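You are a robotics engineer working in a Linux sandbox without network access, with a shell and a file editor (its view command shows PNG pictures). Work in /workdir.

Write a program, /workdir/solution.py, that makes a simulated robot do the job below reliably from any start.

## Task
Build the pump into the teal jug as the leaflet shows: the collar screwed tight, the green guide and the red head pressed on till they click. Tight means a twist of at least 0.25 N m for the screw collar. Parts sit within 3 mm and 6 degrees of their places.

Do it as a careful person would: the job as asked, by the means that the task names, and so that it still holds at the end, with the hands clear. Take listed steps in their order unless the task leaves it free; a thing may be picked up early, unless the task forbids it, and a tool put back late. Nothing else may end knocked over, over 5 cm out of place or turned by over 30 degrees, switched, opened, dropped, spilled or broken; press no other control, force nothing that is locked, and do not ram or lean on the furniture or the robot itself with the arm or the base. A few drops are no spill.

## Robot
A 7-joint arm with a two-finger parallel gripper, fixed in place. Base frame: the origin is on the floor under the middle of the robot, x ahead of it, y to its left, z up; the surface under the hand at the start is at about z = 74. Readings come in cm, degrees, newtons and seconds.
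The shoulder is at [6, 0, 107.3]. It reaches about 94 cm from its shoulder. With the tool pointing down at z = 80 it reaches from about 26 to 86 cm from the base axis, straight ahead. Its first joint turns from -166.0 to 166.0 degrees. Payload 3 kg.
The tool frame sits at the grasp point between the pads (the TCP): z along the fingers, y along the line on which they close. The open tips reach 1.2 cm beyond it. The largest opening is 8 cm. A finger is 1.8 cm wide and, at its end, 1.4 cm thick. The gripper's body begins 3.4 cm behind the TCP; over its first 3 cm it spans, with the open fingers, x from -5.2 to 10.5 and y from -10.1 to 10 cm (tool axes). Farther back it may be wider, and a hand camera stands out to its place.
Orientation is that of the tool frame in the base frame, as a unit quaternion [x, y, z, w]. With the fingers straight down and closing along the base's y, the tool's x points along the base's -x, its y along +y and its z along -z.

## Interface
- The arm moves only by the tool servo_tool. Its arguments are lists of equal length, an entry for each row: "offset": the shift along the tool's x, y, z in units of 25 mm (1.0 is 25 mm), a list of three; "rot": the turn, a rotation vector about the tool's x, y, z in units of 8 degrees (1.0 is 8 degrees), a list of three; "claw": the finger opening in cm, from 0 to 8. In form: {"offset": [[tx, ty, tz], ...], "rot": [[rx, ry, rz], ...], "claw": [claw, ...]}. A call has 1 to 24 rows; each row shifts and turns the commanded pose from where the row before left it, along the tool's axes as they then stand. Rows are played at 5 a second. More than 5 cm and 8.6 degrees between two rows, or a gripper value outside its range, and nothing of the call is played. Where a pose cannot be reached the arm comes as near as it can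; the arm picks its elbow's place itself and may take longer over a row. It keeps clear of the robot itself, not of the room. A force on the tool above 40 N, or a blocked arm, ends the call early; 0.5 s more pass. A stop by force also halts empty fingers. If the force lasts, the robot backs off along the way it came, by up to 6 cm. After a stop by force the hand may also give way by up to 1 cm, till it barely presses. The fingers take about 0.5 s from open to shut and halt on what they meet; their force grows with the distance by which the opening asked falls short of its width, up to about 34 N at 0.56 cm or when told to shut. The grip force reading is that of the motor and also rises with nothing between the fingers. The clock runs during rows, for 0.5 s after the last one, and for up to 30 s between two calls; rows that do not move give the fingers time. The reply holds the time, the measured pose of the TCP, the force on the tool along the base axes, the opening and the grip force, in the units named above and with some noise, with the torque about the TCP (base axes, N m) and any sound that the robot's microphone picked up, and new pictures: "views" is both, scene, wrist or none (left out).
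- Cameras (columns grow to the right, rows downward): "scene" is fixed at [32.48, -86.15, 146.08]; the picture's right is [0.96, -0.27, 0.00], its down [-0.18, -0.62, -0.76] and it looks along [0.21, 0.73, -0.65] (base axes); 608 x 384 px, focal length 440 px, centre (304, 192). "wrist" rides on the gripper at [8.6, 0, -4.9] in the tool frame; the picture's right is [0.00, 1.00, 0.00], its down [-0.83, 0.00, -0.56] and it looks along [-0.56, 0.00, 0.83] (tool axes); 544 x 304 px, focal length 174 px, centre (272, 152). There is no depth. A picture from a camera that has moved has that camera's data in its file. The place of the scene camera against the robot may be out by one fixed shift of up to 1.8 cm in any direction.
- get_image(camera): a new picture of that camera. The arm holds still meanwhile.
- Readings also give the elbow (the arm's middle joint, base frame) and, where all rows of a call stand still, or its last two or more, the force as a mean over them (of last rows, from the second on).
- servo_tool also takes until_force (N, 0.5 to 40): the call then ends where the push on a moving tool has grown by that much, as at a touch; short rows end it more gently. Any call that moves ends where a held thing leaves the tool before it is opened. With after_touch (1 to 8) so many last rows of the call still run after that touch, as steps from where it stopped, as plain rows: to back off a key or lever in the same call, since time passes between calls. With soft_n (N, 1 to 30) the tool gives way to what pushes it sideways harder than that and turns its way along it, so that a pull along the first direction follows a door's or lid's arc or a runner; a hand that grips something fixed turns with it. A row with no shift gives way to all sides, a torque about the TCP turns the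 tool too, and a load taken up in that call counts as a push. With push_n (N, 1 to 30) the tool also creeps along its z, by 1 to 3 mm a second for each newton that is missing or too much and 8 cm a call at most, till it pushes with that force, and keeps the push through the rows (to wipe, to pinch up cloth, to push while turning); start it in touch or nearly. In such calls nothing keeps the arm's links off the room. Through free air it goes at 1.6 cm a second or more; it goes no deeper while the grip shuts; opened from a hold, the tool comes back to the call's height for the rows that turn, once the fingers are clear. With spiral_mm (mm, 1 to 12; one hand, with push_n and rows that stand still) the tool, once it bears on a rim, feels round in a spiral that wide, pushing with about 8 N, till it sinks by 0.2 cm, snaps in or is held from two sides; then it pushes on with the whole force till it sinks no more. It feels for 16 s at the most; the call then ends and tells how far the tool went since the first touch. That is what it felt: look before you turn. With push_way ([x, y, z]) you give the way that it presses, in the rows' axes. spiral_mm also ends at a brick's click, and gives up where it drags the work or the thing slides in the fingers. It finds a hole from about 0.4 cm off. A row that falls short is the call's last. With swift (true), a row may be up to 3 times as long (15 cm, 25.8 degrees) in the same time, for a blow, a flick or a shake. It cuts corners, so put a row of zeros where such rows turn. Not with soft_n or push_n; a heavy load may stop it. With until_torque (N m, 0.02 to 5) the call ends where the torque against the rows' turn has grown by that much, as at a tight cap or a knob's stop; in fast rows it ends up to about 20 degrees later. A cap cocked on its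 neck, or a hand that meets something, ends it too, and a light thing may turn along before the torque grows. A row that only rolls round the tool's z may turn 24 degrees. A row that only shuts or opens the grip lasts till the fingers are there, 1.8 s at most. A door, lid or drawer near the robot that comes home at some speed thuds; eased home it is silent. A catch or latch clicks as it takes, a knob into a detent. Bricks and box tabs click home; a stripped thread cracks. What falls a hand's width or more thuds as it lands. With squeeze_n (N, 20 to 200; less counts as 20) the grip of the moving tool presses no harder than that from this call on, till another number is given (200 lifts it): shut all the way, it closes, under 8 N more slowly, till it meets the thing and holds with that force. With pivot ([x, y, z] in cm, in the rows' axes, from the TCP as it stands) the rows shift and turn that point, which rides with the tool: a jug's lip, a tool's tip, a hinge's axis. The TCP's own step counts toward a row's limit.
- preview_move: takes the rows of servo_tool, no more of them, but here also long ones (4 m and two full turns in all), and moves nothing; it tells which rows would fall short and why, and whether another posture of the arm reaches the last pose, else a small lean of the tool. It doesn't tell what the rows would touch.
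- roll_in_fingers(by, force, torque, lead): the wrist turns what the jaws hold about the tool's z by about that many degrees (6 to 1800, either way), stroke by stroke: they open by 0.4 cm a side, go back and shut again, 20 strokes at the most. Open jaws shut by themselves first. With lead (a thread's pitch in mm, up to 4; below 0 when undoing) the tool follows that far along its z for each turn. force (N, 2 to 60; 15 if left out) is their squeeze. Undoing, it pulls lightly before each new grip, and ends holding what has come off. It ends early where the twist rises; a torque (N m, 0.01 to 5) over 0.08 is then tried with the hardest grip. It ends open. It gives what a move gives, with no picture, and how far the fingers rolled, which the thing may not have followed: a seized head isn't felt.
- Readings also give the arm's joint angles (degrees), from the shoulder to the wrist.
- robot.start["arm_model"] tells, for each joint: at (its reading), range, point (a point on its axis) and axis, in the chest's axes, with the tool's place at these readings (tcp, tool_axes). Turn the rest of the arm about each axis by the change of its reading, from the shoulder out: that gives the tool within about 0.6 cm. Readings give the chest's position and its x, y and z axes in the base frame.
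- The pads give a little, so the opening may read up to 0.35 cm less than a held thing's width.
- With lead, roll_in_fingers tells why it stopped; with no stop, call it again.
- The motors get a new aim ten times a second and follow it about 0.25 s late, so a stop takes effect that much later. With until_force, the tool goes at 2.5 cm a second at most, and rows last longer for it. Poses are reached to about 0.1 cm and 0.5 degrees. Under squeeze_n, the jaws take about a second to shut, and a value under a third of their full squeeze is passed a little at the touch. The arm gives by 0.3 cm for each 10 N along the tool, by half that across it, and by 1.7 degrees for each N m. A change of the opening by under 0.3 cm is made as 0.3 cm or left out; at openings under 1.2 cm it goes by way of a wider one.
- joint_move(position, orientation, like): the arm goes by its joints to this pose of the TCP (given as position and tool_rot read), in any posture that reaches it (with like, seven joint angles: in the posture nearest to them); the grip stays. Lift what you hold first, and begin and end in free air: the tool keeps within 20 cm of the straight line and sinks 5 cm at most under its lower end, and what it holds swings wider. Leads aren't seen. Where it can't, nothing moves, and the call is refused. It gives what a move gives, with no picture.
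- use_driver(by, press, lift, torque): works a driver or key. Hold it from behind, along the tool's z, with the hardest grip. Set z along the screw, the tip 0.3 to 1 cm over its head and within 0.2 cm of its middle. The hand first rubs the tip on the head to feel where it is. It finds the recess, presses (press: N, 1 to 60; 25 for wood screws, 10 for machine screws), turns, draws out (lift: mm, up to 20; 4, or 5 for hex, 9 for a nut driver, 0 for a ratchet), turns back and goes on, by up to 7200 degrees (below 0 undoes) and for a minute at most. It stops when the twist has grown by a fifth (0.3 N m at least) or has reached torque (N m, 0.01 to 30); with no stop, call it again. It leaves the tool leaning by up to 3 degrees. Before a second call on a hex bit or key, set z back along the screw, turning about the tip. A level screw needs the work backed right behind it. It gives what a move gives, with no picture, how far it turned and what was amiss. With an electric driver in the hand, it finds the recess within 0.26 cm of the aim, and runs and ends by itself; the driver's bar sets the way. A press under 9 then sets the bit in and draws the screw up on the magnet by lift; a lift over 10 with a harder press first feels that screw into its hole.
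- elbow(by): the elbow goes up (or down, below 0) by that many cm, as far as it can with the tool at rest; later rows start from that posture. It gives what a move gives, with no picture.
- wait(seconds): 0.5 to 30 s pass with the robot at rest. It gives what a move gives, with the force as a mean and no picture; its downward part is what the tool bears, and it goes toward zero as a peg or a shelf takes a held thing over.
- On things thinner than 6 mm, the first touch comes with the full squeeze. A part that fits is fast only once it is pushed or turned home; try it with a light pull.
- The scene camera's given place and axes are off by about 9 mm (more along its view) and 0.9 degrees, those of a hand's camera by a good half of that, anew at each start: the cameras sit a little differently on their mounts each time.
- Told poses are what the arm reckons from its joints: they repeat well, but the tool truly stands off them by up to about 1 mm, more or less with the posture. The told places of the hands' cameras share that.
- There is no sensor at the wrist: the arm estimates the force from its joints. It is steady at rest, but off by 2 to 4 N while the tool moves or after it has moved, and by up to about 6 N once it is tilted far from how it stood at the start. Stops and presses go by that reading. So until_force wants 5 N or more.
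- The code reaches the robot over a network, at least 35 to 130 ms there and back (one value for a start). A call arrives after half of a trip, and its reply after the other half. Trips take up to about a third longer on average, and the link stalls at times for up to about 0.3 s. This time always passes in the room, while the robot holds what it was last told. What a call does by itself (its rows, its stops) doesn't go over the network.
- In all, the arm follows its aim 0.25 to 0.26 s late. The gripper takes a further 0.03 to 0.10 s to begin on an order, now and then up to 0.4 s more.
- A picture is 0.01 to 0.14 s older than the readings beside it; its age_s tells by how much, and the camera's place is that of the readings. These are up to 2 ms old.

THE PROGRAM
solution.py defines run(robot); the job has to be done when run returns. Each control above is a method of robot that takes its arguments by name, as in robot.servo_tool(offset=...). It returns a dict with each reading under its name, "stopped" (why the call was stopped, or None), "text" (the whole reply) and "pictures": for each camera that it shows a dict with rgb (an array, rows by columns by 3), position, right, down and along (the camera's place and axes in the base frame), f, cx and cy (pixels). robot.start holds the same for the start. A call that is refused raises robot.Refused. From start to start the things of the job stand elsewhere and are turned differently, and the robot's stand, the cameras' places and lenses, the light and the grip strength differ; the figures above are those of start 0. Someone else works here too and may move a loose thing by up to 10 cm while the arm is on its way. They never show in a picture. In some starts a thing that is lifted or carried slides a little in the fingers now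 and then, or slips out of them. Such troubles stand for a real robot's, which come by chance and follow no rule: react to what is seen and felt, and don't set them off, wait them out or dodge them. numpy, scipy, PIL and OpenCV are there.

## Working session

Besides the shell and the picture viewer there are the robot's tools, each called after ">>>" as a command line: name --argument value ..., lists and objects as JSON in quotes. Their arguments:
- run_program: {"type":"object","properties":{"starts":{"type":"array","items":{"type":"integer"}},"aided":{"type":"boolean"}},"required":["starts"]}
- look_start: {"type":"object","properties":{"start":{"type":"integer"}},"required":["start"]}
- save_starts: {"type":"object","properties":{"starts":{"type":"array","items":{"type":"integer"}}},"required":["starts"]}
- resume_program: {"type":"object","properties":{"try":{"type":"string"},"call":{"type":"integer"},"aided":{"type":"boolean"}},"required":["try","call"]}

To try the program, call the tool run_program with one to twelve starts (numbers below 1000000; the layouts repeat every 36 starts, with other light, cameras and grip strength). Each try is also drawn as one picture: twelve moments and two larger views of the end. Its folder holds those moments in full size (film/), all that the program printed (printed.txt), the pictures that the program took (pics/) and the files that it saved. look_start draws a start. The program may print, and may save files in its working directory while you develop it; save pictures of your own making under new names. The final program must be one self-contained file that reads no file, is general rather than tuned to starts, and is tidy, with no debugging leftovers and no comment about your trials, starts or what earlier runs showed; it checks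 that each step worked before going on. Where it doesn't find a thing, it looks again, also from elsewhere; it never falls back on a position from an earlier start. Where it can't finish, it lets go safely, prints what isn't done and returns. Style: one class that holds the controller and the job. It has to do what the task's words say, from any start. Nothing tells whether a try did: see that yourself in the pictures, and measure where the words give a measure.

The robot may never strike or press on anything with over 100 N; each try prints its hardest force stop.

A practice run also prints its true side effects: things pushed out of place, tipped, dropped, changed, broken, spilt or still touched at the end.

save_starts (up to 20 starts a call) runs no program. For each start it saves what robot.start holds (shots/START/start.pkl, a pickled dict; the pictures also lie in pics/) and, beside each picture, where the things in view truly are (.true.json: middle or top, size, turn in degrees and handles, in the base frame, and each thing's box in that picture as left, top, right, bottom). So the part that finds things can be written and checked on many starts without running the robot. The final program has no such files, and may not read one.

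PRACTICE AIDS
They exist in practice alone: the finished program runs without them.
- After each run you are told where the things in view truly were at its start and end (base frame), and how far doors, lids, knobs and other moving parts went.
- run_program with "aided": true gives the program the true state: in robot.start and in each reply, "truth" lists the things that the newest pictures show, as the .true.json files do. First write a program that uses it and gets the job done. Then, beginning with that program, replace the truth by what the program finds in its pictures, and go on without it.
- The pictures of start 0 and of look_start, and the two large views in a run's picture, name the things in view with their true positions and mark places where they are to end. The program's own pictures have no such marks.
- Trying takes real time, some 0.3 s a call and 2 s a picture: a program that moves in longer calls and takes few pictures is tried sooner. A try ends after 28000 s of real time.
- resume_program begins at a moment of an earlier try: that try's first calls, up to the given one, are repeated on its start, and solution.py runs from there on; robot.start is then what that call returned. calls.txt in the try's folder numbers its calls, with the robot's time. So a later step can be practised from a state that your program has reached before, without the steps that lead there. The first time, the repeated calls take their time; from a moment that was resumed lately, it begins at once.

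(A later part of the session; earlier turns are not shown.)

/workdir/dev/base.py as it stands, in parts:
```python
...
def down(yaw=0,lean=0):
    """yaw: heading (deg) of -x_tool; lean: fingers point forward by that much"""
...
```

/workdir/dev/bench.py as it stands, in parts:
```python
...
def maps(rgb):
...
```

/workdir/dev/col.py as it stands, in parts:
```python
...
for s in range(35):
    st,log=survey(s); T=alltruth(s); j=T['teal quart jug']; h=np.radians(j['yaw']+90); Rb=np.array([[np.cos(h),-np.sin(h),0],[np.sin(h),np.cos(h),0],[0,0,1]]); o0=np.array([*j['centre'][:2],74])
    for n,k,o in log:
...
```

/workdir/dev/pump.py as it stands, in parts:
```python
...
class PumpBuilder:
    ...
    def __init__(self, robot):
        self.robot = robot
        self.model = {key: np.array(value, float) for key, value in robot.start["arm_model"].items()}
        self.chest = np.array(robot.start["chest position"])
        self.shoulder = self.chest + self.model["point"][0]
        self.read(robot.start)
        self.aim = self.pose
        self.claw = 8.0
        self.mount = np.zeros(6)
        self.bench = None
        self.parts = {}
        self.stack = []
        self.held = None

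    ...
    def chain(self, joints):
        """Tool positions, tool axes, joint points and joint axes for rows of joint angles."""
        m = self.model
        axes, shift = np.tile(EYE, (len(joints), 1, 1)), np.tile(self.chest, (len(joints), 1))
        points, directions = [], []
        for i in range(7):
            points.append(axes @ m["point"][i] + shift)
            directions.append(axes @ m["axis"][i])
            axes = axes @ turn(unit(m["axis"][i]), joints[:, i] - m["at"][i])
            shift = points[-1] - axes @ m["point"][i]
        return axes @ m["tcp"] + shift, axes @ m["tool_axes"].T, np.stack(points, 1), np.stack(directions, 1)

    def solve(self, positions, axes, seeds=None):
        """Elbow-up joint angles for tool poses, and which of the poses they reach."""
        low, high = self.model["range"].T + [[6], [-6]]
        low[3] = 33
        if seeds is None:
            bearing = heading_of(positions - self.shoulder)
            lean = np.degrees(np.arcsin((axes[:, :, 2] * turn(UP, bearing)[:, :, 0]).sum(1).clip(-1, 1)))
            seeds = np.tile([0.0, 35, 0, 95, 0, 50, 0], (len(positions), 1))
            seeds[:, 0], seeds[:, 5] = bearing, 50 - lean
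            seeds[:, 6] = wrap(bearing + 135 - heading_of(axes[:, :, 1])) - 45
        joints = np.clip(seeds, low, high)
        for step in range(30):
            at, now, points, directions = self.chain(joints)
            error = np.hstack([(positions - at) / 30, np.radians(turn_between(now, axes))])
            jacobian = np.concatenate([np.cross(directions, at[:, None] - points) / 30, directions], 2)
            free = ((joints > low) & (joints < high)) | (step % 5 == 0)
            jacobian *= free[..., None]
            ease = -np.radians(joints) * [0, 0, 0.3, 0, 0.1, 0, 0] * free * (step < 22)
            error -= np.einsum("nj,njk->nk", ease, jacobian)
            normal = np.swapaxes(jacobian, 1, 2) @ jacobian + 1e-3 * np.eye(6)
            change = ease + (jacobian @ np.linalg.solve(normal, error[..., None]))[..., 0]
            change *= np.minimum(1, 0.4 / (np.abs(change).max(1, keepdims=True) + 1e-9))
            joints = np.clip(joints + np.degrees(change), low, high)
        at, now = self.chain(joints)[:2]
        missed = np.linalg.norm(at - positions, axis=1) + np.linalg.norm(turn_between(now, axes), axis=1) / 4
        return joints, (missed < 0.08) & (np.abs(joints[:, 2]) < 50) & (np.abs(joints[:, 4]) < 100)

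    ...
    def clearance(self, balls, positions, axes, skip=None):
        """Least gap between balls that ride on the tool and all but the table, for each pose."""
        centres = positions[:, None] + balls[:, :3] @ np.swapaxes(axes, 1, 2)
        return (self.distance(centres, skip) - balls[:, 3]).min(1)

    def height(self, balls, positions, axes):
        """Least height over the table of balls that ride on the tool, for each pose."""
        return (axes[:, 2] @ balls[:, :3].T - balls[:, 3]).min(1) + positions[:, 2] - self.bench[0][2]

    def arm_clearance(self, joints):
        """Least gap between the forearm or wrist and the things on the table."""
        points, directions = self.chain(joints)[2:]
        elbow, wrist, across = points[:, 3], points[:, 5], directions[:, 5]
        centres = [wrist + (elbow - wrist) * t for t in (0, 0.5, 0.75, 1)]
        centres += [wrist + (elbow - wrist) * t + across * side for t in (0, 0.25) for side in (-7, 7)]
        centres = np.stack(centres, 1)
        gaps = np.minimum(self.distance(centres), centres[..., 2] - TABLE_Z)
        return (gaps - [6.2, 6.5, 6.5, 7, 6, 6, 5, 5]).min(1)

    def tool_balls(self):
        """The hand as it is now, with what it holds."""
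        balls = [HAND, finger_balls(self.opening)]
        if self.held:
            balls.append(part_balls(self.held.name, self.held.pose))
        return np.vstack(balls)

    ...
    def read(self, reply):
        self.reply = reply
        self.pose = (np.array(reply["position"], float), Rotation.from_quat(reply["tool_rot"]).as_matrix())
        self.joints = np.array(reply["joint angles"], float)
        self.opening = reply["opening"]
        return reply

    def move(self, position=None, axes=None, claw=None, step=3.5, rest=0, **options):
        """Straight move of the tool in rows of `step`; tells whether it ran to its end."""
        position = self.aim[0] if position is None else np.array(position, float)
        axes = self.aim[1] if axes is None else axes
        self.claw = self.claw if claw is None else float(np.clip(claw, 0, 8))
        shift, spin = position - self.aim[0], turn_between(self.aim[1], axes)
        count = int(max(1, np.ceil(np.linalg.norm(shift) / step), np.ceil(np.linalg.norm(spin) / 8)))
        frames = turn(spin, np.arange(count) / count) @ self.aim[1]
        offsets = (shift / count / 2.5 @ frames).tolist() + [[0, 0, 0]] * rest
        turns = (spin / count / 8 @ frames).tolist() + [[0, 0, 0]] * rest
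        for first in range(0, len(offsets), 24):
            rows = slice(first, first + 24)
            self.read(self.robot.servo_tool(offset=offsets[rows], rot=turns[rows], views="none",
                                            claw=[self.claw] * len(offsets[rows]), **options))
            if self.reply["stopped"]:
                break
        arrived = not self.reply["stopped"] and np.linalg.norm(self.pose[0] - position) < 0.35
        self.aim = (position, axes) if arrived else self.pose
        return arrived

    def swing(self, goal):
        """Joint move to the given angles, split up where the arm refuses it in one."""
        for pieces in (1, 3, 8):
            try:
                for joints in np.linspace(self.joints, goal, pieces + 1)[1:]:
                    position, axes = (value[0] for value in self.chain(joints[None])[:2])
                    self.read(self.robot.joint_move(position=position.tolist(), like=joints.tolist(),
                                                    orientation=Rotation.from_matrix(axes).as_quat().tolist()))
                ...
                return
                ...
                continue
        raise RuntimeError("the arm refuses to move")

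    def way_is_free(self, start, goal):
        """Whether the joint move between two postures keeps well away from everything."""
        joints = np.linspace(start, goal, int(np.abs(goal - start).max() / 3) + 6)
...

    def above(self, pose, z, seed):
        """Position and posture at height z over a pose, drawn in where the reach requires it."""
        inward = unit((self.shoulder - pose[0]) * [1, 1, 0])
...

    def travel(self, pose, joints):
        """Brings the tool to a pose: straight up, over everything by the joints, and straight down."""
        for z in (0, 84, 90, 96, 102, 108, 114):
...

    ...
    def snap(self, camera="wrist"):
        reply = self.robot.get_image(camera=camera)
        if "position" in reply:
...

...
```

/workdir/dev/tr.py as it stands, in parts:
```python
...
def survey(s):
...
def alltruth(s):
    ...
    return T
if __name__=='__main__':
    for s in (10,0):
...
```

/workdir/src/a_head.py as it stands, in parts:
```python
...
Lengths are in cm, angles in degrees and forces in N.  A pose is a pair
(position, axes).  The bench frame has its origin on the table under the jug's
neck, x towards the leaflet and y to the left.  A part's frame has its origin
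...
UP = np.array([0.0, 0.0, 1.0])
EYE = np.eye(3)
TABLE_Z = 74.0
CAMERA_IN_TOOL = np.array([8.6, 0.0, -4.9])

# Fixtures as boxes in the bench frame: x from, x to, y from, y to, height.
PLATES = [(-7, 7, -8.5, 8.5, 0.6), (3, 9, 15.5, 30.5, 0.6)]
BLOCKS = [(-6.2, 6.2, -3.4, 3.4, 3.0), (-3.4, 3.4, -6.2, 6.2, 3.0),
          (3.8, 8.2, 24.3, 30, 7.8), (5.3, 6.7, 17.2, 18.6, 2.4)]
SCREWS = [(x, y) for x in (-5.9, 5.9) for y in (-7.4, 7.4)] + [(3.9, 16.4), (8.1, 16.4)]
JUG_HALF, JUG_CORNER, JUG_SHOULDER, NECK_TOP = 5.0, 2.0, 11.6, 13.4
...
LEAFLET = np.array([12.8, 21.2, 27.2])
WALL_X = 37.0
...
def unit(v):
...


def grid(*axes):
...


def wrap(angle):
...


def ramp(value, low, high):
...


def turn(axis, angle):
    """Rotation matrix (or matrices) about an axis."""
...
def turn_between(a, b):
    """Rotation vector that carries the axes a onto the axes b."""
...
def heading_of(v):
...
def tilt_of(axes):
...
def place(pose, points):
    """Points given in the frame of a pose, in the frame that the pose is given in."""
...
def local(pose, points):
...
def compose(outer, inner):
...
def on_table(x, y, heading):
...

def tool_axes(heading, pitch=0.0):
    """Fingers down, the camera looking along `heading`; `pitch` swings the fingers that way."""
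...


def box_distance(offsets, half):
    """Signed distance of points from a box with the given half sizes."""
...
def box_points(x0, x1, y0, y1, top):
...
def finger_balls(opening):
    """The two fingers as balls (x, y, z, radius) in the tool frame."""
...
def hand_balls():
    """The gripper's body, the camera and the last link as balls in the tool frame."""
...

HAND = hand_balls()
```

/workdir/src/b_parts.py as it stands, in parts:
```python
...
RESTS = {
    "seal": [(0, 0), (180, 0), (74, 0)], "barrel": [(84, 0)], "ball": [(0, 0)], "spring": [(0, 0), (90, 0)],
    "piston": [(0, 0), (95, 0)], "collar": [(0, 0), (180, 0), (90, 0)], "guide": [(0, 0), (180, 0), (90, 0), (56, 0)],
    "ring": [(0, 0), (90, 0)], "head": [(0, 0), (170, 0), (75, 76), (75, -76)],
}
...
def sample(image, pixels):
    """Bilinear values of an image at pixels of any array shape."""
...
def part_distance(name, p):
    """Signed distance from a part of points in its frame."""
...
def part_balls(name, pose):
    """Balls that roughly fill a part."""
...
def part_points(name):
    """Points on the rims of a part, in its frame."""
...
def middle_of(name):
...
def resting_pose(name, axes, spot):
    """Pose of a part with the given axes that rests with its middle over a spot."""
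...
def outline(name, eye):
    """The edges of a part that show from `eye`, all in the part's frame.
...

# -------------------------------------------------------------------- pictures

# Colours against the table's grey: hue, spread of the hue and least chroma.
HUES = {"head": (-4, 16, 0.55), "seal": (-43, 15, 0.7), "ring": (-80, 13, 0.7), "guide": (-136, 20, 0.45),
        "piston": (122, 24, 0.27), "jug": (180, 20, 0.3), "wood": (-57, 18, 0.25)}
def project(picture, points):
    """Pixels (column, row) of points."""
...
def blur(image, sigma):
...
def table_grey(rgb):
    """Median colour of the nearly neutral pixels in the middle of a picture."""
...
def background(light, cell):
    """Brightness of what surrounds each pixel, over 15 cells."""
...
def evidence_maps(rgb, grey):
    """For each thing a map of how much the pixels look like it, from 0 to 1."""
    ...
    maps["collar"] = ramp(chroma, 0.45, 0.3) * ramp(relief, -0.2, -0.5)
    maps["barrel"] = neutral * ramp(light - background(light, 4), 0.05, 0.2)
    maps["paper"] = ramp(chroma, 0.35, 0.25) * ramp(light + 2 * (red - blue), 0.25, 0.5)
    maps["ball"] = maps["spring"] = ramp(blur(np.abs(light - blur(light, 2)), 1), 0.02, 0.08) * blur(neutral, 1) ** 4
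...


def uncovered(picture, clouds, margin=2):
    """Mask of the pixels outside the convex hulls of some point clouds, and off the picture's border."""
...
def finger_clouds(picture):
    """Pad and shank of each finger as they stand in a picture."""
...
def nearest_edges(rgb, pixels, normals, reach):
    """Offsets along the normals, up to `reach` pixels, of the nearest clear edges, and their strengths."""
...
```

View /workdir/dev/m.png

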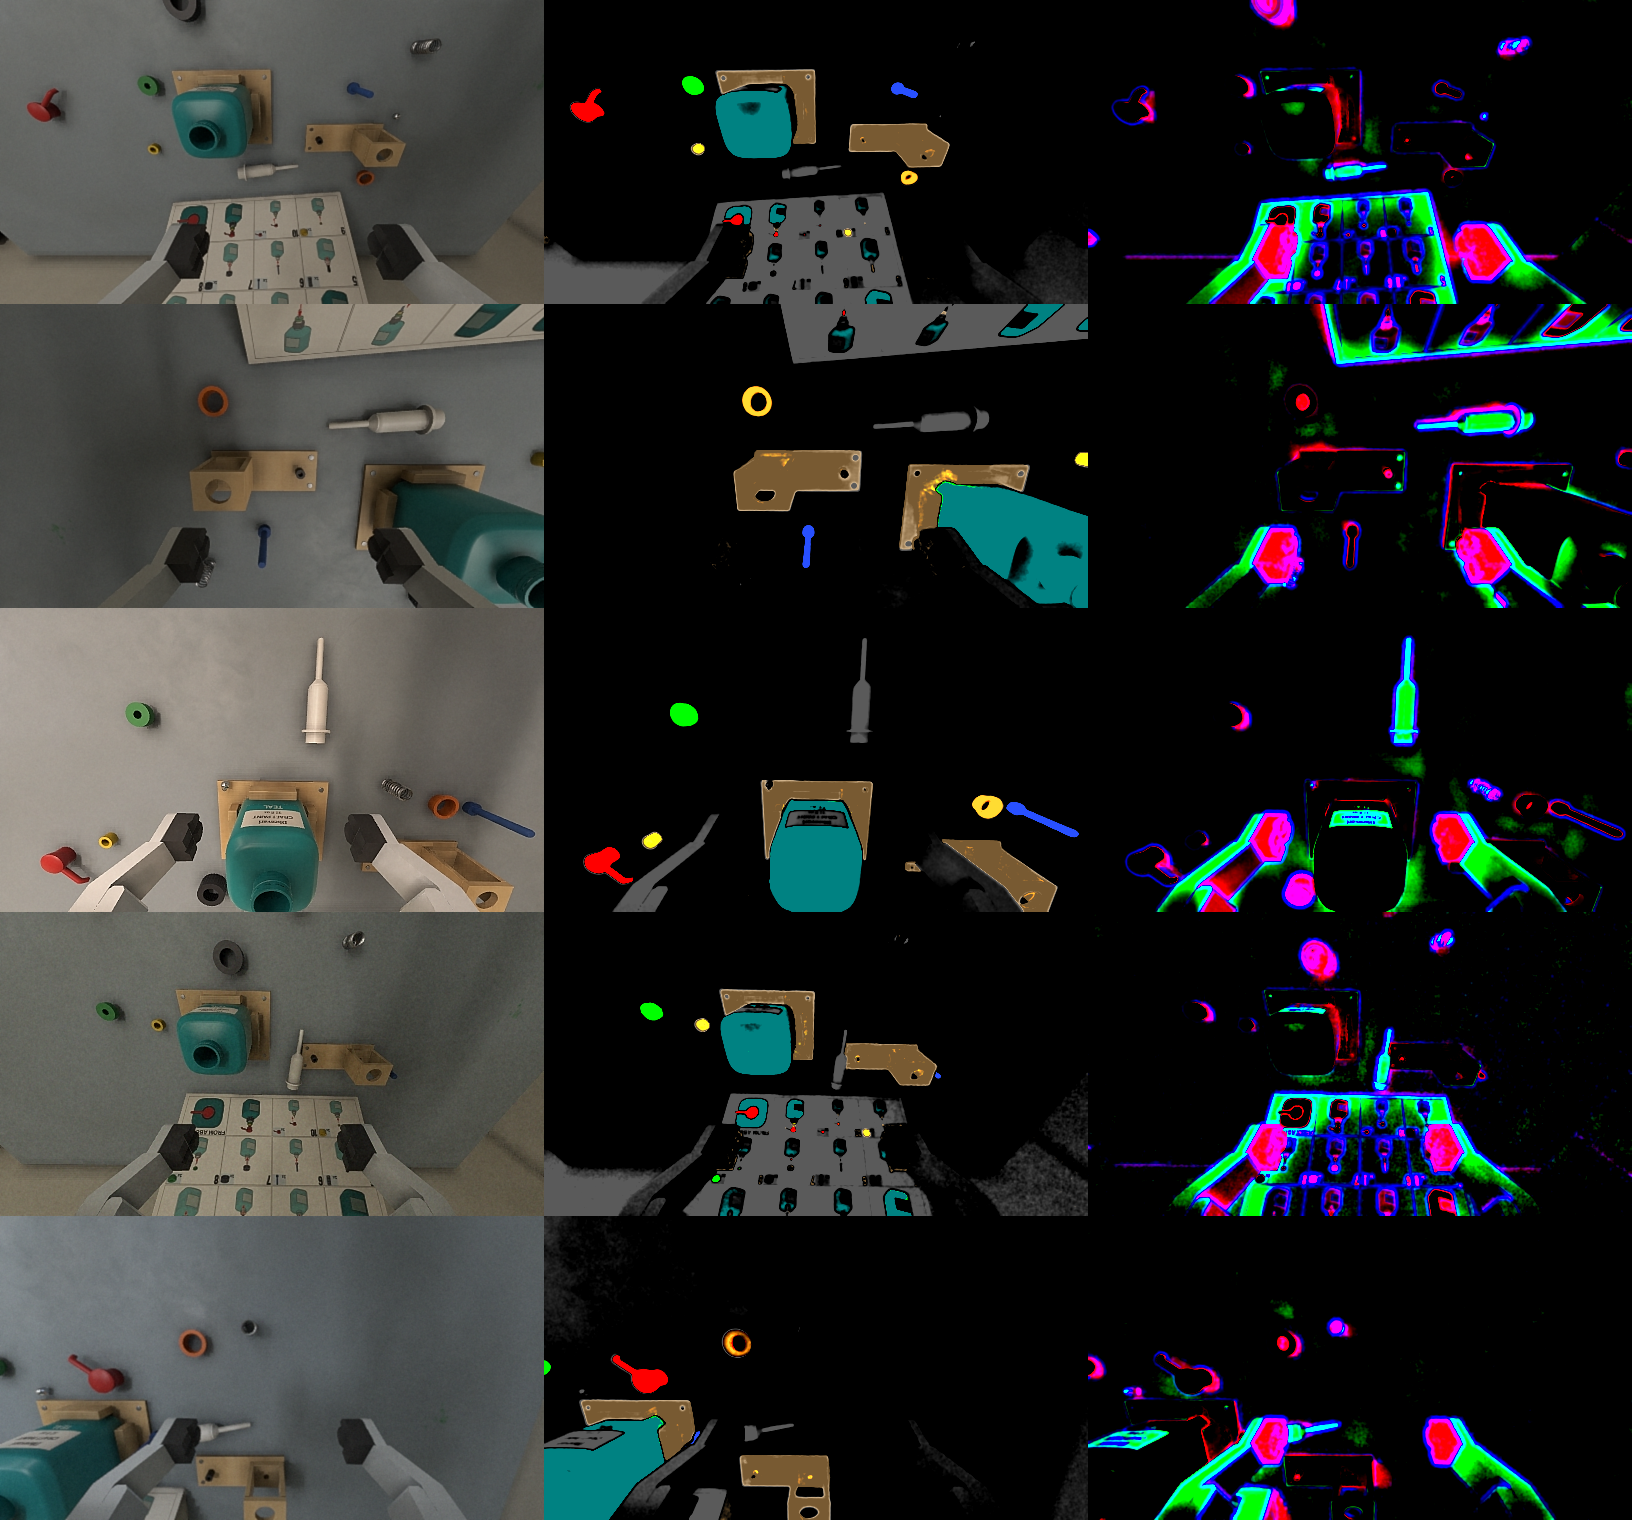

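```bash
cd /workdir; python - <<'E'
import re
p='src/b_parts.py'; s=open(p).read()
s=s.replace('''HUES = {"head": (-4, 16, 0.55), "seal": (-43, 15, 0.7),''','''HUES = {"head": (-4, 16, 0.55), "seal": (-39, 11, 0.65),''')
s=s.replace('''    maps["barrel"] = neutral * ramp(light - background(light, 4), 0.05, 0.2)
''','''    maps["barrel"] = neutral * ramp(relief + 2 * (red - blue - background(red - blue, 8)), 0.08, 0.35)
    maps["wood"] *= 1 - maps["seal"]
''')
open(p,'w').write(s)
E
cat > src/c_arm.py <<'E'


# -------------------------------------------------------------------- controller and job

class Stuck(Exception):
    """The job can't be carried on."""


class PumpBuilder:
    """Finds the parts with the cameras, and builds them into the jug one by one."""

    def __init__(self, robot):
        self.robot = robot
        self.model = {key: np.array(value, float) for key, value in robot.start["arm_model"].items()}
        self.chest = np.array(robot.start["chest position"])
        self.shoulder = self.chest + self.model["point"][0]
        self.read(robot.start)
        self.aim = self.pose
        self.claw = 8.0
        self.mount = np.zeros(6)  # shift and turn of the wrist camera against its told place
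        self.greys = {}
        self.bench = self.leaflet = None
        self.parts = {}  # poses of the parts that lie about or sit in the jug
        self.seated = ["neck"]
        self.held = self.grip = None  # the part in the hand, and its pose in the tool frame

    # ---------------------------------------------------------------- arm model

    def chain(self, joints):
        """Tool positions, tool axes, joint points and joint axes for rows of joint angles."""
        m = self.model
        axes, shift = np.tile(EYE, (len(joints), 1, 1)), np.tile(self.chest, (len(joints), 1))
        points, directions = [], []
        for i in range(7):
            points.append(axes @ m["point"][i] + shift)
            directions.append(axes @ m["axis"][i])
            axes = axes @ turn(unit(m["axis"][i]), joints[:, i] - m["at"][i])
            shift = points[-1] - axes @ m["point"][i]
        return axes @ m["tcp"] + shift, axes @ m["tool_axes"].T, np.stack(points, 1), np.stack(directions, 1)

    def solve(self, positions, axes, seeds=None):
        """Elbow-up joint angles for tool poses, and which of the poses they reach."""
        low, high = self.model["range"].T + [[6], [-6]]
        low[3] = 33
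        if seeds is None:
            bearing = heading_of(positions - self.shoulder)
            lean = np.degrees(np.arcsin((axes[:, :, 2] * turn(UP, bearing)[:, :, 0]).sum(1).clip(-1, 1)))
            seeds = np.tile([0.0, 35, 0, 95, 0, 50, 0], (len(positions), 1))
            seeds[:, 0], seeds[:, 5] = bearing, 50 - lean
            seeds[:, 6] = wrap(bearing + 135 - heading_of(axes[:, :, 1])) - 45
        joints = np.clip(seeds, low, high)
        for step in range(30):
            at, now, points, directions = self.chain(joints)
            error = np.hstack([(positions - at) / 30, np.radians(turn_between(now, axes))])
            jacobian = np.concatenate([np.cross(directions, at[:, None] - points) / 30, directions], 2)
            free = ((joints > low) & (joints < high)) | (step % 5 == 0)
            jacobian *= free[..., None]
            ease = -np.radians(joints) * [0, 0, 0.3, 0, 0.1, 0, 0] * free * (step < 22)
            error -= np.einsum("nj,njk->nk", ease, jacobian)
            normal = np.swapaxes(jacobian, 1, 2) @ jacobian + 1e-3 * np.eye(6)
            change = ease + (jacobian @ np.linalg.solve(normal, error[..., None]))[..., 0]
            change *= np.minimum(1, 0.4 / (np.abs(change).max(1, keepdims=True) + 1e-9))
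            joints = np.clip(joints + np.degrees(change), low, high)
        at, now = self.chain(joints)[:2]
        missed = np.linalg.norm(at - positions, axis=1) + np.linalg.norm(turn_between(now, axes), axis=1) / 4
        return joints, (missed < 0.08) & (np.abs(joints[:, 2]) < 50) & (np.abs(joints[:, 4]) < 100)

    # ---------------------------------------------------------------- free space

    def fixture_distance(self, points):
        """Distance of points from the jug's body, the holders, the leaflet and the wall."""
        p = local(self.bench, points)
        boxes = [box_distance(p - [(x0 + x1) / 2, (y0 + y1) / 2, 0], [(x1 - x0) / 2, (y1 - y0) / 2, top])
                 for x0, x1, y0, y1, top in PLATES + BLOCKS]
        jug = box_distance(p, np.array([JUG_HALF, JUG_HALF, JUG_SHOULDER]) - JUG_CORNER) - JUG_CORNER
        x, y, z = np.moveaxis(local(self.leaflet, points), -1, 0)
        depth, half, top = LEAFLET
        leaflet = np.max([(z * depth - x * top) / np.hypot(depth, top), z - top, np.abs(y) - half], 0)
        return np.min(boxes + [jug, leaflet, WALL_X - p[..., 0]], 0)

    def distance(self, points, skip=None):
        """Distance of points from the fixtures and from the parts."""
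        nearest = self.fixture_distance(points)
        for name, pose in self.parts.items():
            if name != skip:
                nearest = np.minimum(nearest, part_distance(name, local(pose, points)))
        return nearest

    def ground(self, points):
        """The spots of the table or of a holder's plate that lie under points."""
        p = local(self.bench, points)
        p[..., 2] = np.max([top * (x0 < p[..., 0]) * (p[..., 0] < x1) * (y0 < p[..., 1]) * (p[..., 1] < y1)
                            for x0, x1, y0, y1, top in PLATES], 0)
        return place(self.bench, p)

    def clearance(self, balls, positions, axes, skip=None):
        """Least gap between balls that ride on the tool and all but the table, for each pose."""
        centres = positions[:, None] + balls[:, :3] @ np.swapaxes(axes, 1, 2)
        return (self.distance(centres, skip) - balls[:, 3]).min(1)

    def height(self, balls, positions, axes):
        """Least height over the table of balls that ride on the tool, for each pose."""
        return (axes[:, 2] @ balls[:, :3].T - balls[:, 3]).min(1) + positions[:, 2] - self.bench[0][2]

    def arm_clearance(self, joints):
        """Least gap between the forearm or wrist and the things on the table."""
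        points, directions = self.chain(joints)[2:]
        elbow, wrist, across = points[:, 3], points[:, 5], directions[:, 5]
        centres = [wrist + (elbow - wrist) * t for t in (0, 0.5, 0.75, 1)]
        centres += [wrist + (elbow - wrist) * t + across * side for t in (0, 0.25) for side in (-7, 7)]
        centres = np.stack(centres, 1)
        gaps = np.minimum(self.distance(centres), centres[..., 2] - TABLE_Z)
        return (gaps - [6.2, 6.5, 6.5, 7, 6, 6, 5, 5]).min(1)

    def tool_balls(self):
        """The hand as it is now, with what it holds."""
        return np.vstack([HAND, finger_balls(self.opening)] + ([part_balls(self.held, self.grip)] if self.held else []))

    def reachable(self, positions, axes, costs):
        """Yields index and joint angles of the poses that the arm takes without touching anything, cheapest first."""
        order = np.argsort(costs)[:np.isfinite(costs).sum()]
        for start in range(0, len(order), 120):
            batch = order[start:start + 120]
            joints, reached = self.solve(positions[batch], axes[batch])
            good = reached & (self.arm_clearance(joints) > 1)
            yield from zip(batch[good], joints[good])

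    # ---------------------------------------------------------------- motion

    def read(self, reply):
        self.reply = reply
        self.pose = (np.array(reply["position"], float), Rotation.from_quat(reply["tool_rot"]).as_matrix())
        self.joints = np.array(reply["joint angles"], float)
        self.opening = reply["opening"]
        return reply

    def move(self, position=None, axes=None, claw=None, step=3.5, rest=0, **options):
        """Straight move of the tool in rows of `step`; tells whether it ran to its end."""
        position = self.aim[0] if position is None else np.array(position, float)
        axes = self.aim[1] if axes is None else axes
        self.claw = self.claw if claw is None else float(np.clip(claw, 0, 8))
        shift, spin = position - self.aim[0], turn_between(self.aim[1], axes)
        count = int(max(1, np.ceil(np.linalg.norm(shift) / step), np.ceil(np.linalg.norm(spin) / 8)))
        frames = turn(spin, np.arange(count) / count) @ self.aim[1]
        offsets = (shift / count / 2.5 @ frames).tolist() + [[0, 0, 0]] * rest
        turns = (spin / count / 8 @ frames).tolist() + [[0, 0, 0]] * rest
        for first in range(0, len(offsets), 24):
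            rows = slice(first, first + 24)
            self.read(self.robot.servo_tool(offset=offsets[rows], rot=turns[rows], views="none",
                                            claw=[self.claw] * len(offsets[rows]), **options))
            if self.reply["stopped"]:
                break
        arrived = not self.reply["stopped"] and np.linalg.norm(self.pose[0] - position) < 0.35
        self.aim = (position, axes) if arrived else self.pose
        return arrived

    def swing(self, goal):
        """Joint move to the given angles, split up where the arm refuses it in one."""
        for pieces in (1, 3, 8):
            try:
                for joints in np.linspace(self.joints, goal, pieces + 1)[1:]:
                    position, axes = (value[0] for value in self.chain(joints[None])[:2])
                    self.read(self.robot.joint_move(position=position.tolist(), like=joints.tolist(),
                                                    orientation=Rotation.from_matrix(axes).as_quat().tolist()))
                    self.aim = self.pose
                return
            except self.robot.Refused:
                continue
        raise RuntimeError("the arm refuses to move")

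    def way_is_free(self, start, goal):
        """Whether the joint move between two postures keeps well away from everything."""
        joints = np.linspace(start, goal, int(np.abs(goal - start).max() / 3) + 6)
        positions, axes = self.chain(joints)[:2]
        balls = self.tool_balls()
        gaps = np.min([self.clearance(balls, positions, axes), self.height(balls, positions, axes),
                       self.arm_clearance(joints) + 1], 0)
        return gaps.min() > 2.0

    def above(self, pose, z, seed):
        """Position and posture at height z over a pose, drawn in where the reach requires it."""
        inward = unit((self.shoulder - pose[0]) * [1, 1, 0])
        positions = np.append(pose[0][:2], max(z, pose[0][2])) + np.outer([0, 1, 2, 4, 7, -2, -4, -7], inward)
        count = len(positions)
        joints, reached = self.solve(positions, np.tile(pose[1], (count, 1, 1)), np.tile(seed, (count, 1)))
        return positions[reached.argmax()], joints[reached.argmax()]

    def travel(self, pose, joints):
        """Brings the tool to a pose: straight up, over everything by the joints, and straight down."""
        for z in (0, 84, 90, 96, 102, 108, 114):
            (leave, start), (_, goal) = self.above(self.pose, z, self.joints), self.above(pose, z, joints)
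            if self.way_is_free(start, goal):
                break
        if np.linalg.norm(leave - self.pose[0]) > 0.2:
            self.move(leave)
        self.swing(goal)
        if np.linalg.norm(pose[0] - self.pose[0]) > 0.2:
            return self.move(*pose)
        return True
E
cat > src/d_see.py <<'E'

    # ---------------------------------------------------------------- pictures

    def picture(self, data, camera="wrist"):
        """A picture with its maps, the camera's place and the tool's pose."""
        rgb = np.asarray(data["rgb"], np.float32)
        axes = Rotation.from_matrix(np.stack([data["right"], data["down"], data["along"]], 1)).as_matrix()
        picture = SimpleNamespace(rgb=rgb, maps=evidence_maps(rgb, self.greys.setdefault(camera, table_grey(rgb))),
                                  told=(np.array(data["position"], float), axes), tool=self.pose, opening=self.opening,
                                  f=data["f"], centre=np.array([data["cx"], data["cy"]]) - 0.5)
        self.remount([picture], self.mount if camera == "wrist" else np.zeros(6))
        picture.clear = uncovered(picture, finger_clouds(picture) if camera == "wrist" else [])
        return picture

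    def remount(self, pictures, mount):
        for picture in pictures:
            picture.camera = compose(picture.told, (mount[:3], turn(mount[3:], 1)))

    def snap(self, camera="wrist"):
        return self.picture(self.robot.get_image(camera=camera)["pictures"][camera], camera)

    def view(self, target, distance, heading, slant=0.0):
        """Looks at a point from about that distance, heading and slant; gives a list of one picture or none."""
        options = grid(heading + np.arange(-165, 181, 15), np.arange(-20, 66, 8), [distance, distance + 5])
        axes = tool_axes(options[:, 0], options[:, 1] - 26)
        rays = axes @ unit(np.array([-0.44, 0, 0.9]))
        positions = target - rays * options[:, 2:] - axes @ CAMERA_IN_TOOL
        balls = self.tool_balls()
        gaps = np.minimum(self.clearance(balls, positions, axes), self.height(balls, positions, axes))
        sight = target - rays[:, None] * np.arange(1.5, distance, 1.0)[:, None]
        free = (gaps > 2.2) & (self.fixture_distance(sight).min(1) > 0.3)
        costs = np.abs(options[:, 0] - heading) / 2 + np.abs(options[:, 1] - slant) + 4 * (options[:, 2] - distance)
        for index, joints in self.reachable(positions, axes, np.where(free, costs, np.inf)):
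            self.travel((positions[index], axes[index]), joints)
            self.move(rest=1)
            return [self.snap()]
        return []

    # ---------------------------------------------------------------- finding the fixtures

    def support(self, pictures, marks, poses, softness):
        """How well the pictures show a fixture at each of some poses.

        `marks` lists the name of a map, points in the fixture's frame, and the weight of that map at them.
        """
        total = 0
        for picture in pictures:
            for name, points, weight in marks:
                key = (name, softness)
                if key not in picture.maps:
                    picture.maps[key] = (blur(picture.maps[name], softness) - 0.5) * picture.clear
                pixels = project(picture, poses[0][:, None] + points @ np.swapaxes(poses[1], 1, 2))
                total = total + weight * sample(picture.maps[key], pixels).mean(1)
        return total / len(pictures)

    def locate(self, pictures, marks, guesses, calibrate=False):
        """Pose of a fixture, improved from the best of some guesses (x, y, heading), and its support."""
        def poses(rows):
            return np.column_stack([rows[:, :2], np.full(len(rows), TABLE_Z)]), turn(UP, rows[:, 2])

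        def misfit(values, softness):
            if calibrate:
                self.mount[:3] = values[3:]
                self.remount(pictures, self.mount)
            return -self.support(pictures, marks, poses(values[None]), softness)[0]

        values = guesses[self.support(pictures, marks, poses(guesses), 3).argmax()]
        values = np.append(values, self.mount[:3] if calibrate else [])
        for softness in (3, 1.5):
            steps = np.diag([0.3, 0.3, 1, 0.1, 0.1, 0.1][:len(values)]) * softness
            values = minimize(misfit, values, (softness,), "Nelder-Mead", options={
                "initial_simplex": np.vstack([values, values + steps]), "xatol": 0.02, "fatol": 1e-3}).x
        return on_table(*values[:3]), -misfit(values, 1.5)

    def locate_bench(self, pictures):
        """Finds the jug and its holders anywhere in the first picture; tells whether they are there."""
        picture = pictures[0]
        _, _, sizes, centres = cv2.connectedComponentsWithStats(np.uint8(picture.maps["jug"] * picture.clear > 0.5))
        pixels = centres[1 + np.argsort(-sizes[1:, cv2.CC_STAT_AREA])[:4]]
        rays = np.column_stack([(pixels - picture.centre) / picture.f, np.ones(len(pixels))]) @ picture.camera[1].T
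        spots = picture.camera[0] + rays * (TABLE_Z + 7.5 - picture.camera[0][2]) / rays[:, 2:]
        if len(spots) == 0:
            return False
        nearby = grid([-1.5, 0, 1.5], [-1.5, 0, 1.5], np.arange(-180, 180, 4))
        self.bench, support = self.locate(pictures, BENCH_MARKS, np.vstack([nearby + spot * [1, 1, 0] for spot in spots]))
        return support

    def locate_leaflet(self, pictures):
        guesses = grid(np.arange(6, 28, 1.0), np.arange(-16, 17, 2.0), np.arange(-24, 25, 4.0))
        guesses[:, :2] = place(self.bench, guesses * [1, 1, 0])[:, :2]
        guesses[:, 2] += heading_of(self.bench[1][:, 0])
        self.leaflet, support = self.locate(pictures, LEAFLET_MARKS, guesses)
        return support

    # ---------------------------------------------------------------- finding the parts

    def open_ground(self, picture, name):
        """Mask of the pixels in which a loose part could not be mistaken for something else that is known."""
        boxes = BLOCKS + [(-JUG_HALF, JUG_HALF, -JUG_HALF, JUG_HALF, JUG_SHOULDER - 1)]
        if name in ("ball", "spring"):
            boxes = boxes + [(x - 0.3, x + 0.3, y - 0.3, y + 0.3, 0.6) for x, y in SCREWS]
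        clouds = [place(self.bench, box_points(*box)) for box in boxes]
        clouds.append(place(self.leaflet, grid(np.linspace(0, 1, 9), np.linspace(-1, 1, 9))[:, [0, 1, 0]] * LEAFLET))
        clouds += [place(pose, part_points(other)) for other, pose in self.parts.items()
                   if other in self.seated or (other != name and name not in HUES)]
        return uncovered(picture, clouds) * picture.clear

    def likeness(self, name, views, pose, shifts):
        """How well a part's silhouette fits the evidence in some views, for each shift of a pose."""
        agreement, seen, wanted = 0, 0, 0
        for picture, layers in views:
            points, _, outward, silhouette = outline(name, local(pose, picture.camera[0]))
            pairs = points[silhouette] + np.multiply.outer([-0.22, 0.3], outward[silhouette])
            inside, outside = sample(layers, project(picture, place(pose, pairs)[:, None] + shifts[:, None]))
            weight = np.minimum(inside[..., 1], outside[..., 1])
            agreement = agreement + ((inside[..., 0] - outside[..., 0]) * weight).mean(1)
            seen = seen + weight.mean(1)
        return agreement / (seen + 0.25)

    def match(self, name, views, spot):
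        """The resting pose near a spot that fits the evidence best, and its likeness."""
        reach = max(1.3, middle_of(name)[2] * 0.7)
        shifts = grid(*[np.arange(-reach, reach + 0.1, 0.3)] * 2, [0])
        found = []
        for tilt, spin in RESTS[name]:
            for heading in np.arange(0, 360, 15) if tilt % 180 or name == "head" else [0]:
                pose = resting_pose(name, turn(UP, heading) @ turn(EYE[1], tilt) @ turn(UP, spin), self.ground(spot))
                scores = self.likeness(name, views, pose, shifts)
                found.append((scores.max(), pose[1], spot + shifts[scores.argmax()]))
        shifts = grid(*[np.arange(-0.4, 0.41, 0.08)] * 2, [0])
        best = (-1, None)
        for _, axes, spot in sorted(found, key=lambda entry: -entry[0])[:3]:
            for change in (-6, -3, 0, 3, 6) if tilt_of(axes) % 180 > 1 or name == "head" else [0]:
                pose = resting_pose(name, turn(UP, change) @ axes, self.ground(spot))
                scores = self.likeness(name, views, pose, shifts)
                if scores.max() > best[0]:
                    best = (scores.max(), (pose[0] + shifts[scores.argmax()], pose[1]))
        return best

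    def find(self, name, pictures, around=None, within=12.0):
        """Looks for a loose part in some pictures, all over the table or around a point; notes its pose if found."""
        xs, ys = np.arange(-38, 34, 0.5), np.arange(-52, 58, 0.5)
        spots = self.ground(place(self.bench, grid(xs, ys, [0])))
        wanted = self.fixture_distance(spots + UP) > 0.3
        if around is not None:
            wanted &= np.linalg.norm((spots - around)[:, :2], axis=1) < within
        views, sums = [], 0
        for picture in pictures:
            mask = self.open_ground(picture, name)
            views.append((picture, np.dstack([picture.maps[name], mask])))
            nearness = np.minimum(1, 28 / np.linalg.norm(spots - picture.camera[0], axis=1, keepdims=True)) ** 2
            sums = sums + nearness * sample(np.dstack([picture.maps[name] * mask, mask]), project(picture, spots + 0.7 * UP))
        votes = blur((sums[:, 0] / (sums[:, 1] + 0.3) * wanted).reshape(len(xs), len(ys)), 1 if name == "ball" else 1.8)
        peaks = np.flatnonzero((votes == maximum_filter(votes, 11)) & (votes > max(0.06, 0.5 * votes.max())))
        best = (0, None)
        for spot in spots[peaks[np.argsort(-votes.ravel()[peaks])[:3]]]:
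            around = spot + part_points("seal")
            worth = [sample(layers[..., 1], project(picture, around)).mean() / np.linalg.norm(spot - picture.camera[0])
                     for picture, layers in views]
            chosen = [views[i] for i in np.argsort(worth)[::-1][:3] if worth[i] > 0]
            best = max(best, self.match(name, chosen, spot), key=lambda entry: entry[0])
        if best[0] > 0.15:
            self.parts[name] = best[1]
        return best[0]

    def edge_terms(self, name, pose, picture, reach):
        """Gaps in pixels between a part's outline and the edges in a picture, and how they change.

        The changes are by a shift and turn of the part (six columns) and of the camera (six more).
        """
        points, tangents = outline(name, local(pose, picture.camera[0]))[:2]
        points, tangents = place(pose, points), tangents @ pose[1].T
        pixels = project(picture, points)
        sight = points + np.arange(0.3, 14, 0.35)[:, None, None] * unit(picture.camera[0] - points)
        keep = sample(picture.clear, pixels) > 0.99
        if keep.any():
            keep[keep] = self.distance(sight[:, keep], skip=name).min(0) > 0
        if keep.sum() < 4:
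            return np.empty(0), np.empty((0, 12)), 0
        points, pixels = points[keep], pixels[keep]
        normals = unit(project(picture, points + 0.01 * tangents[keep]) - pixels)[:, ::-1] * [1, -1]
        gaps, strengths = nearest_edges(picture.rgb, pixels, normals, reach)
        q = local(picture.camera, points)
        slope = np.column_stack([normals, -(normals * q[:, :2]).sum(1) / q[:, 2]]) * picture.f / q[:, 2:]
        in_room = slope @ picture.camera[1].T
        changes = np.hstack([in_room, np.radians(np.cross(points - place(pose, middle_of(name)), in_room)),
                             -slope, -np.radians(np.cross(q, slope))])
        clear = strengths > 7
        return gaps[clear], changes[clear], len(gaps)

    def fit(self, poses, pictures, freedom, basis=EYE, calibrate=False, reaches=(4, 3, 2, 2, 1.5)):
        """Improves the poses of parts, and if asked the camera's mount, by the edges in some pictures.

        `freedom` gives for each part the shifts and turns that are to be expected along the axes `basis`.
        Gives the poses and the share of each outline that lies on an edge.
        """
        poses, frame = dict(poses), np.kron(np.eye(2), basis)
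        spread = np.concatenate([freedom[name] for name in poses] + [MOUNT_SPREAD if calibrate else [1e-6] * 6])
        total, shares = np.zeros(len(spread)), {}
        for reach in reaches:
            gaps, rows = [], []
            for i, name in enumerate(poses):
                gap, changes, counts = zip(*[self.edge_terms(name, poses[name], p, reach) for p in pictures])
                gap, changes = np.concatenate(gap), np.vstack(changes)
                shares[name] = np.sum(np.abs(gap) < 0.8) / (sum(counts) + 5)
                row = np.zeros((len(gap), len(spread)))
                row[:, 6 * i:6 * i + 6], row[:, -6:] = changes[:, :6] @ frame, changes[:, 6:]
                gaps.append(gap)
                rows.append(row)
            gaps, rows, step = np.concatenate(gaps), np.vstack(rows), 0 * total
            for width in (reach, reach / 2, reach / 3, reach / 4, reach / 4):
                weighted = rows.T / (1 + ((gaps - rows @ step) / width) ** 2)
                step = np.linalg.solve(weighted @ rows + np.diag(spread ** -2), weighted @ gaps - total / spread ** 2)
            total += step
            for name, change in zip(poses, step.reshape(-1, 6) @ frame.T):
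                axes = turn(change[3:], 1) @ poses[name][1]
                poses[name] = (place(poses[name], middle_of(name)) + change[:3] - axes @ middle_of(name), axes)
            if calibrate:
                self.mount += step[-6:]
                self.remount(pictures, self.mount)
        return poses, shares
E
python - <<'E'
p='/workdir/src/a_head.py'; s=open(p).read()
s=s.replace('''CAMERA_IN_TOOL = np.array([8.6, 0.0, -4.9])
''','''CAMERA_IN_TOOL = np.array([8.6, 0.0, -4.9])
MOUNT_SPREAD = [0.3, 0.3, 0.3, 0.4, 0.4, 0.4]
''')
s=s.replace('''HAND = hand_balls()
''','''def rim_points(x0, x1, y0, y1, z, margin):
    """Points round a rectangle, `margin` outside it."""
    return np.vstack([grid([x0 - margin, x1 + margin], np.linspace(y0 + 1, y1 - 1, 9), [z]),
                      grid(np.linspace(x0 + 1, x1 - 1, 7), [y0 - margin, y1 + margin], [z])])


def leaflet_rim(margin):
    """Points along the foot and the lower sides of the leaflet, `margin` outside it."""
    depth, half, top = LEAFLET
    face = np.vstack([grid([-margin], np.linspace(1 - half, half - 1, 21)),
                      grid(np.linspace(1, 16, 10), [-half - margin, half + margin])])
    return face[:, [0, 1, 0]] * [depth, np.hypot(depth, top), top] / np.hypot(depth, top)


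HAND = hand_balls()
# What the pictures show at points of a fixture: map, points and weight.
BENCH_MARKS = [("jug", grid(np.linspace(-4, 4, 4), np.linspace(-4, 4, 4), [7.5, 10]), 0.5),
               ("wood", np.vstack([rim_points(*plate[:4], 0.3, -0.5) for plate in PLATES]), 1),
               ("wood", np.vstack([rim_points(*plate[:4], 0.3, 0.5) for plate in PLATES]), -1),
               ("wood", grid([4.3, 7.7], [24.8, 29.5], [2, 4.5, 7.4]), 0.3)]
LEAFLET_MARKS = [("paper", leaflet_rim(-0.7), 1), ("paper", leaflet_rim(0.7), -1)]
''')
open(p,'w').write(s)
E
cat > mk.sh <<'E'
cd /workdir; cat src/[a-z]_*.py > dev/pump.py
E
rm src/d_survey0.py; sh mk.sh; cd dev; cat > ts1.py <<'E'
import sys,time
from pump import *
from tr import *
np.set_printoptions(precision=2,suppress=True,linewidth=200)
def replay(s):
    st,log=survey(s); b=PumpBuilder(SimpleNamespace(start=st)); sc=b.picture(st['pictures']['scene'],'scene'); P=[]
    for n,k,o in log:
        if n=='get_image':
            if 'wrist' in o['pictures']: P.append(b.picture(o['pictures']['wrist']))
        elif isinstance(o,dict): b.read(o)
    return b,sc,P
def err(pose,t): return np.append(pose[0][:2]-t['centre'][:2],wrap(heading_of(pose[1][:,0])-t['yaw']-90))
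if __name__=='__main__':
  for s in range(*map(int,sys.argv[1:])):
    t0=time.time(); b,sc,P=replay(s); T=alltruth(s); j=T['teal quart jug']; L=T['pump leaflet']
    a=b.locate_bench([sc]); e0=err(b.bench,j); c=b.locate_bench(P[:1]); e1=err(b.bench,j)
    l=b.locate_leaflet(P[:1]); f=lambda:err((place(b.leaflet,[9,0,0]),b.leaflet[1]),L); e2=f()
    b.bench,d=b.locate(P,BENCH_MARKS,np.array([[*b.bench[0][:2],heading_of(b.bench[1][:,0])]]),True); l2=b.locate_leaflet(P)
    print(s,'%.2f'%a,e0,'%.2f'%c,e1,'%.2f'%d,err(b.bench,j),b.mount[:3],'| %.2f'%l,e2,'%.2f'%l2,f(),'%.1fs'%(time.time()-t0))
E
python ts1.py 0 35
```

```text
0 0.74 [ 4.12  1.53 -0.66] 0.86 [-0.08  1.11 -0.44] 0.65 [0.17 0.04 0.02] [-1.03 -0.18  1.32] | 0.47 [ 0.18 10.88 -0.55] 0.23 [-0.31 -0.13  0.51] 1.0s
1 0.80 [ 1.12 -3.27  0.06] 0.89 [0.05 0.09 0.63] 0.68 [ 0.02 -0.05  0.43] [-0.21 -0.14  0.53] | 0.65 [ 0.08 -0.12 -1.38] 0.29 [-0.26 -0.52 -0.38] 0.9s
2 0.92 [1.6  1.24 0.24] 0.83 [-0.03 -0.01  0.29] 0.63 [0.12 0.05 0.29] [-0.1  -0.09  1.03] | 0.52 [ 0.61 -0.2  -0.86] 0.27 [-0.18 -0.49  0.44] 0.8s
3 0.88 [-1.98  1.12  0.34] 0.91 [-0.56  0.19  0.19] 0.67 [-0.06 -0.01  0.08] [-0.22  0.44  0.42] | 0.55 [-0.8  -0.15 -0.54] 0.27 [-0.6  -0.22  0.12] 0.8s
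4 0.82 [ 0.88 -1.85 -0.96] 0.92 [ 0.45 -0.21 -0.07] 0.68 [0.1  0.01 0.09] [ 0.14 -0.15 -0.69] | 0.79 [ 0.06 -0.38 -0.15] 0.31 [-0.43 -0.19 -0.48] 0.8s
5 0.85 [ 1.02  0.62 -0.39] 0.89 [0.15 0.62 0.7 ] 0.63 [-0.09  0.12  0.28] [-0.66 -0.27  0.79] | 0.78 [ 0.59  0.68 -0.07] 0.23 [-0.4   0.49 -0.18] 0.8s
6 1.00 [ 1.76 -2.25  1.12] 0.85 [-0.07 -0.51 -0.86] 0.65 [ 0.05 -0.09 -0.1 ] [ 0.62 -0.23  1.4 ] | 0.70 [ 0.34 -1.33 -2.07] 0.30 [-0.64 -0.46 -0.47] 0.8s
7 0.82 [-0.57 -1.2   0.26] 0.92 [0.07 0.11 0.38] 0.68 [ 0.1  -0.01  0.13] [-0.19  0.04 -0.55] | 0.58 [-0.19 -0.38  0.17] 0.29 [-0.17 -0.55  0.24] 0.8s
8 0.80 [ 3.75  2.48 -0.07] 0.94 [ 0.22 -0.27  0.43] 0.68 [ 0.17 -0.03  0.15] [ 0.13  0.23 -0.31] | 0.76 [-0.2  -0.55  0.24] 0.31 [-0.23 -0.32 -0.48] 0.8s
9 0.88 [-1.42 -0.58 -0.  ] 0.88 [0.13 0.61 0.31] 0.67 [-0.05  0.11  0.05] [-0.61 -0.05 -0.74] | 0.46 [-1.94  8.03 -0.98] 0.26 [-0.61 -0.22 -0.14] 0.9s
10 1.00 [ 0.69  1.31 -0.53] 0.90 [0.18 0.66 0.11] 0.66 [ 0.25 -0.14  0.1 ] [-0.87 -0.01  0.35] | 0.74 [ 0.22  0.47 -0.38] 0.34 [-0.23 -0.27  0.06] 0.8s
11 0.79 [-0.89 -0.78 -0.34] 0.84 [0.69 0.7  0.52] 0.64 [-0.04  0.08  0.38] [-0.6  -0.69  1.02] | 0.65 [ 0.84  0.79 -3.31] 0.27 [-0.53  0.4   0.71] 0.8s
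12 0.98 [ 0.7   0.69 -0.59] 0.91 [ 0.57 -0.59 -0.11] 0.67 [ 0.14 -0.09  0.12] [ 0.56 -0.1   0.69] | 0.68 [ 0.84 -0.66 -0.73] 0.30 [-0.17 -0.58 -0.06] 0.8s
13 0.64 [-0.79  2.86 -1.08] 0.86 [-0.05 -0.04  0.03] 0.64 [0.1  0.02 0.14] [-0.13 -0.01  0.58] | 0.84 [ 0.03 -0.31 -0.57] 0.31 [-0.29 -0.51 -0.23] 0.8s
14 0.78 [1.69 2.46 1.17] 0.93 [ 0.13 -0.19  0.14] 0.66 [0.13 0.11 0.11] [0.16 0.15 0.28] | 0.44 [ 5.22 -5.79  0.61] 0.31 [-0.14 -0.42  0.3 ] 0.8s
15 1.02 [-0.48  0.32  0.56] 0.92 [-0.11  0.21 -0.06] 0.66 [-0.18  0.01 -0.1 ] [-0.01 -0.17 -0.3 ] | 0.70 [-0.15 -0.26 -0.45] 0.31 [-0.49 -0.6  -0.24] 0.8s
16 1.03 [ 0.9   0.29 -0.23] 0.91 [-0.3  -0.18  0.41] 0.67 [0.12 0.07 0.2 ] [-0.2   0.48 -0.16] | 0.44 [ 4.08 -5.31 -1.86] 0.28 [-0.26 -0.22 -0.31] 0.8s
17 0.85 [ 0.93  0.24 -0.75] 0.87 [-0.32  0.3   0.89] 0.61 [-0.03  0.1   0.45] [-0.44  0.6  -0.85] | 0.51 [ 0.11 10.2  -1.51] 0.25 [-0.59  0.54 -0.08] 0.8s
18 0.84 [ 1.64  2.12 -0.24] 0.93 [0.08 0.13 1.1 ] 0.61 [0.14 0.19 0.64] [-0.25  0.05  0.14] | 0.84 [-0.25  0.24  1.19] 0.32 [-0.31  0.1   0.76] 0.8s
19 0.94 [ 1.54 -0.15 -0.95] 0.94 [0.65 0.   0.21] 0.68 [ 0.19 -0.18  0.13] [-0.26 -0.34 -0.13] | 0.68 [ 0.38 -0.32 -0.35] 0.36 [-0.39 -0.32 -0.51] 0.9s
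20 1.02 [ 1.35 -0.2   0.56] 0.91 [ 0.25 -0.14  0.57] 0.65 [ 0.1  -0.05  0.3 ] [-0.01 -0.05  0.11] | 0.68 [ 0.22 -0.1  -0.45] 0.28 [-0.41  0.16  0.38] 0.8s
21 0.92 [-0.32 -0.46 -0.12] 0.92 [0.63 0.02 0.38] 0.66 [-0.09  0.02  0.16] [-0.07 -0.53 -0.26] | 0.48 [ 0.91 -7.19 -0.56] 0.27 [-0.63  0.1   0.13] 0.9s
22 0.96 [-0.12 -0.02 -0.18] 0.91 [0.68 0.46 0.29] 0.66 [ 0.19 -0.07  0.12] [-0.12 -0.61  0.04] | 0.67 [1.   0.58 0.01] 0.28 [-0.12 -0.32  0.02] 0.8s
23 0.88 [ 0.29  0.22 -0.24] 0.84 [-0.    0.66 -0.46] 0.63 [ 0.13  0.08 -0.01] [0.22 0.27 1.77] | 0.76 [-0.61  0.35 -2.15] 0.32 [-0.04  0.65 -0.59] 0.9s
24 1.00 [ 0.46 -1.44 -0.25] 0.93 [-0.3  -0.48 -0.26] 0.67 [-0.14  0.09 -0.04] [0.3  0.44 0.22] | 0.68 [-0.21 -1.17 -0.8 ] 0.27 [-0.21 -0.5  -0.28] 0.9s
25 0.80 [ 3.21  1.92 -1.51] 0.94 [ 0.39 -0.25 -0.09] 0.69 [0.04 0.12 0.14] [ 0.41  0.   -0.11] | 0.52 [ 0.51 -0.7  -1.58] 0.28 [-0.2  -0.38 -0.71] 0.8s
26 0.79 [ 1.14 -0.77  0.59] 0.93 [-0.87 -0.62  0.18] 0.66 [ 0.02 -0.1   0.21] [0.42 0.86 0.17] | 0.71 [-1.41 -0.87 -0.24] 0.31 [-0.6  -0.38 -0.53] 1.0s
27 0.80 [-1.17  2.2  -0.23] 0.93 [-0.27 -0.35  0.11] 0.68 [-0.04  0.14 -0.02] [0.17 0.49 0.04] | 0.64 [-0.53 -0.77 -0.03] 0.28 [-0.24 -0.49 -0.74] 0.8s
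28 0.71 [ 1.73 -1.13  0.83] 0.89 [-0.09  0.33  0.72] 0.63 [-0.01  0.2   0.35] [-0.16 -0.14  0.58] | 0.84 [-0.12  0.71 -0.02] 0.32 [-0.52  0.21  0.76] 0.8s
29 0.84 [ 3.09  3.47 -0.75] 0.95 [ 0.02 -0.1   0.36] 0.68 [0.27 0.16 0.3 ] [ 0.25  0.31 -0.12] | 0.79 [-0.33 -0.28 -0.27] 0.37 [-0.33  0.12 -0.19] 0.8s
30 1.03 [ 0.01 -0.97 -0.9 ] 0.89 [-0.09 -0.15  0.25] 0.65 [-0.03 -0.03  0.2 ] [-0.08  0.02  0.76] | 0.49 [-0.39 -1.08 -5.67] 0.24 [-0.21 -0.52  0.17] 0.8s
31 0.71 [ 0.08  0.4  -0.13] 0.94 [ 0.28 -0.56  0.09] 0.67 [0.05 0.11 0.11] [0.6  0.27 0.08] | 0.45 [-6.58  6.48 -3.48] 0.29 [-0.26 -0.22 -0.73] 0.8s
32 0.85 [ 0.18 -1.16  0.02] 0.94 [ 0.15 -0.43 -0.49] 0.67 [-0.1  -0.07 -0.24] [ 0.37 -0.27  0.01] | 0.30 [ 5.86  5.19 20.51] 0.23 [-0.56 -0.29 -0.63] 0.8s
33 0.92 [0.75 2.27 0.39] 0.93 [ 0.44 -0.52  0.7 ] 0.67 [ 0.19 -0.02  0.5 ] [ 0.3  -0.14 -0.09] | 0.81 [ 0.21 -0.56 -0.02] 0.38 [-0.25 -0.17 -0.17] 0.8s
34 0.66 [-1.29  1.93  0.79] 0.89 [0.14 0.08 0.35] 0.66 [-0.08  0.01  0.13] [-0.18 -0.24  0.64] | 0.61 [ 0.26 -0.15 -1.24] 0.25 [-0.65 -0.12 -0.43] 0.9s
```

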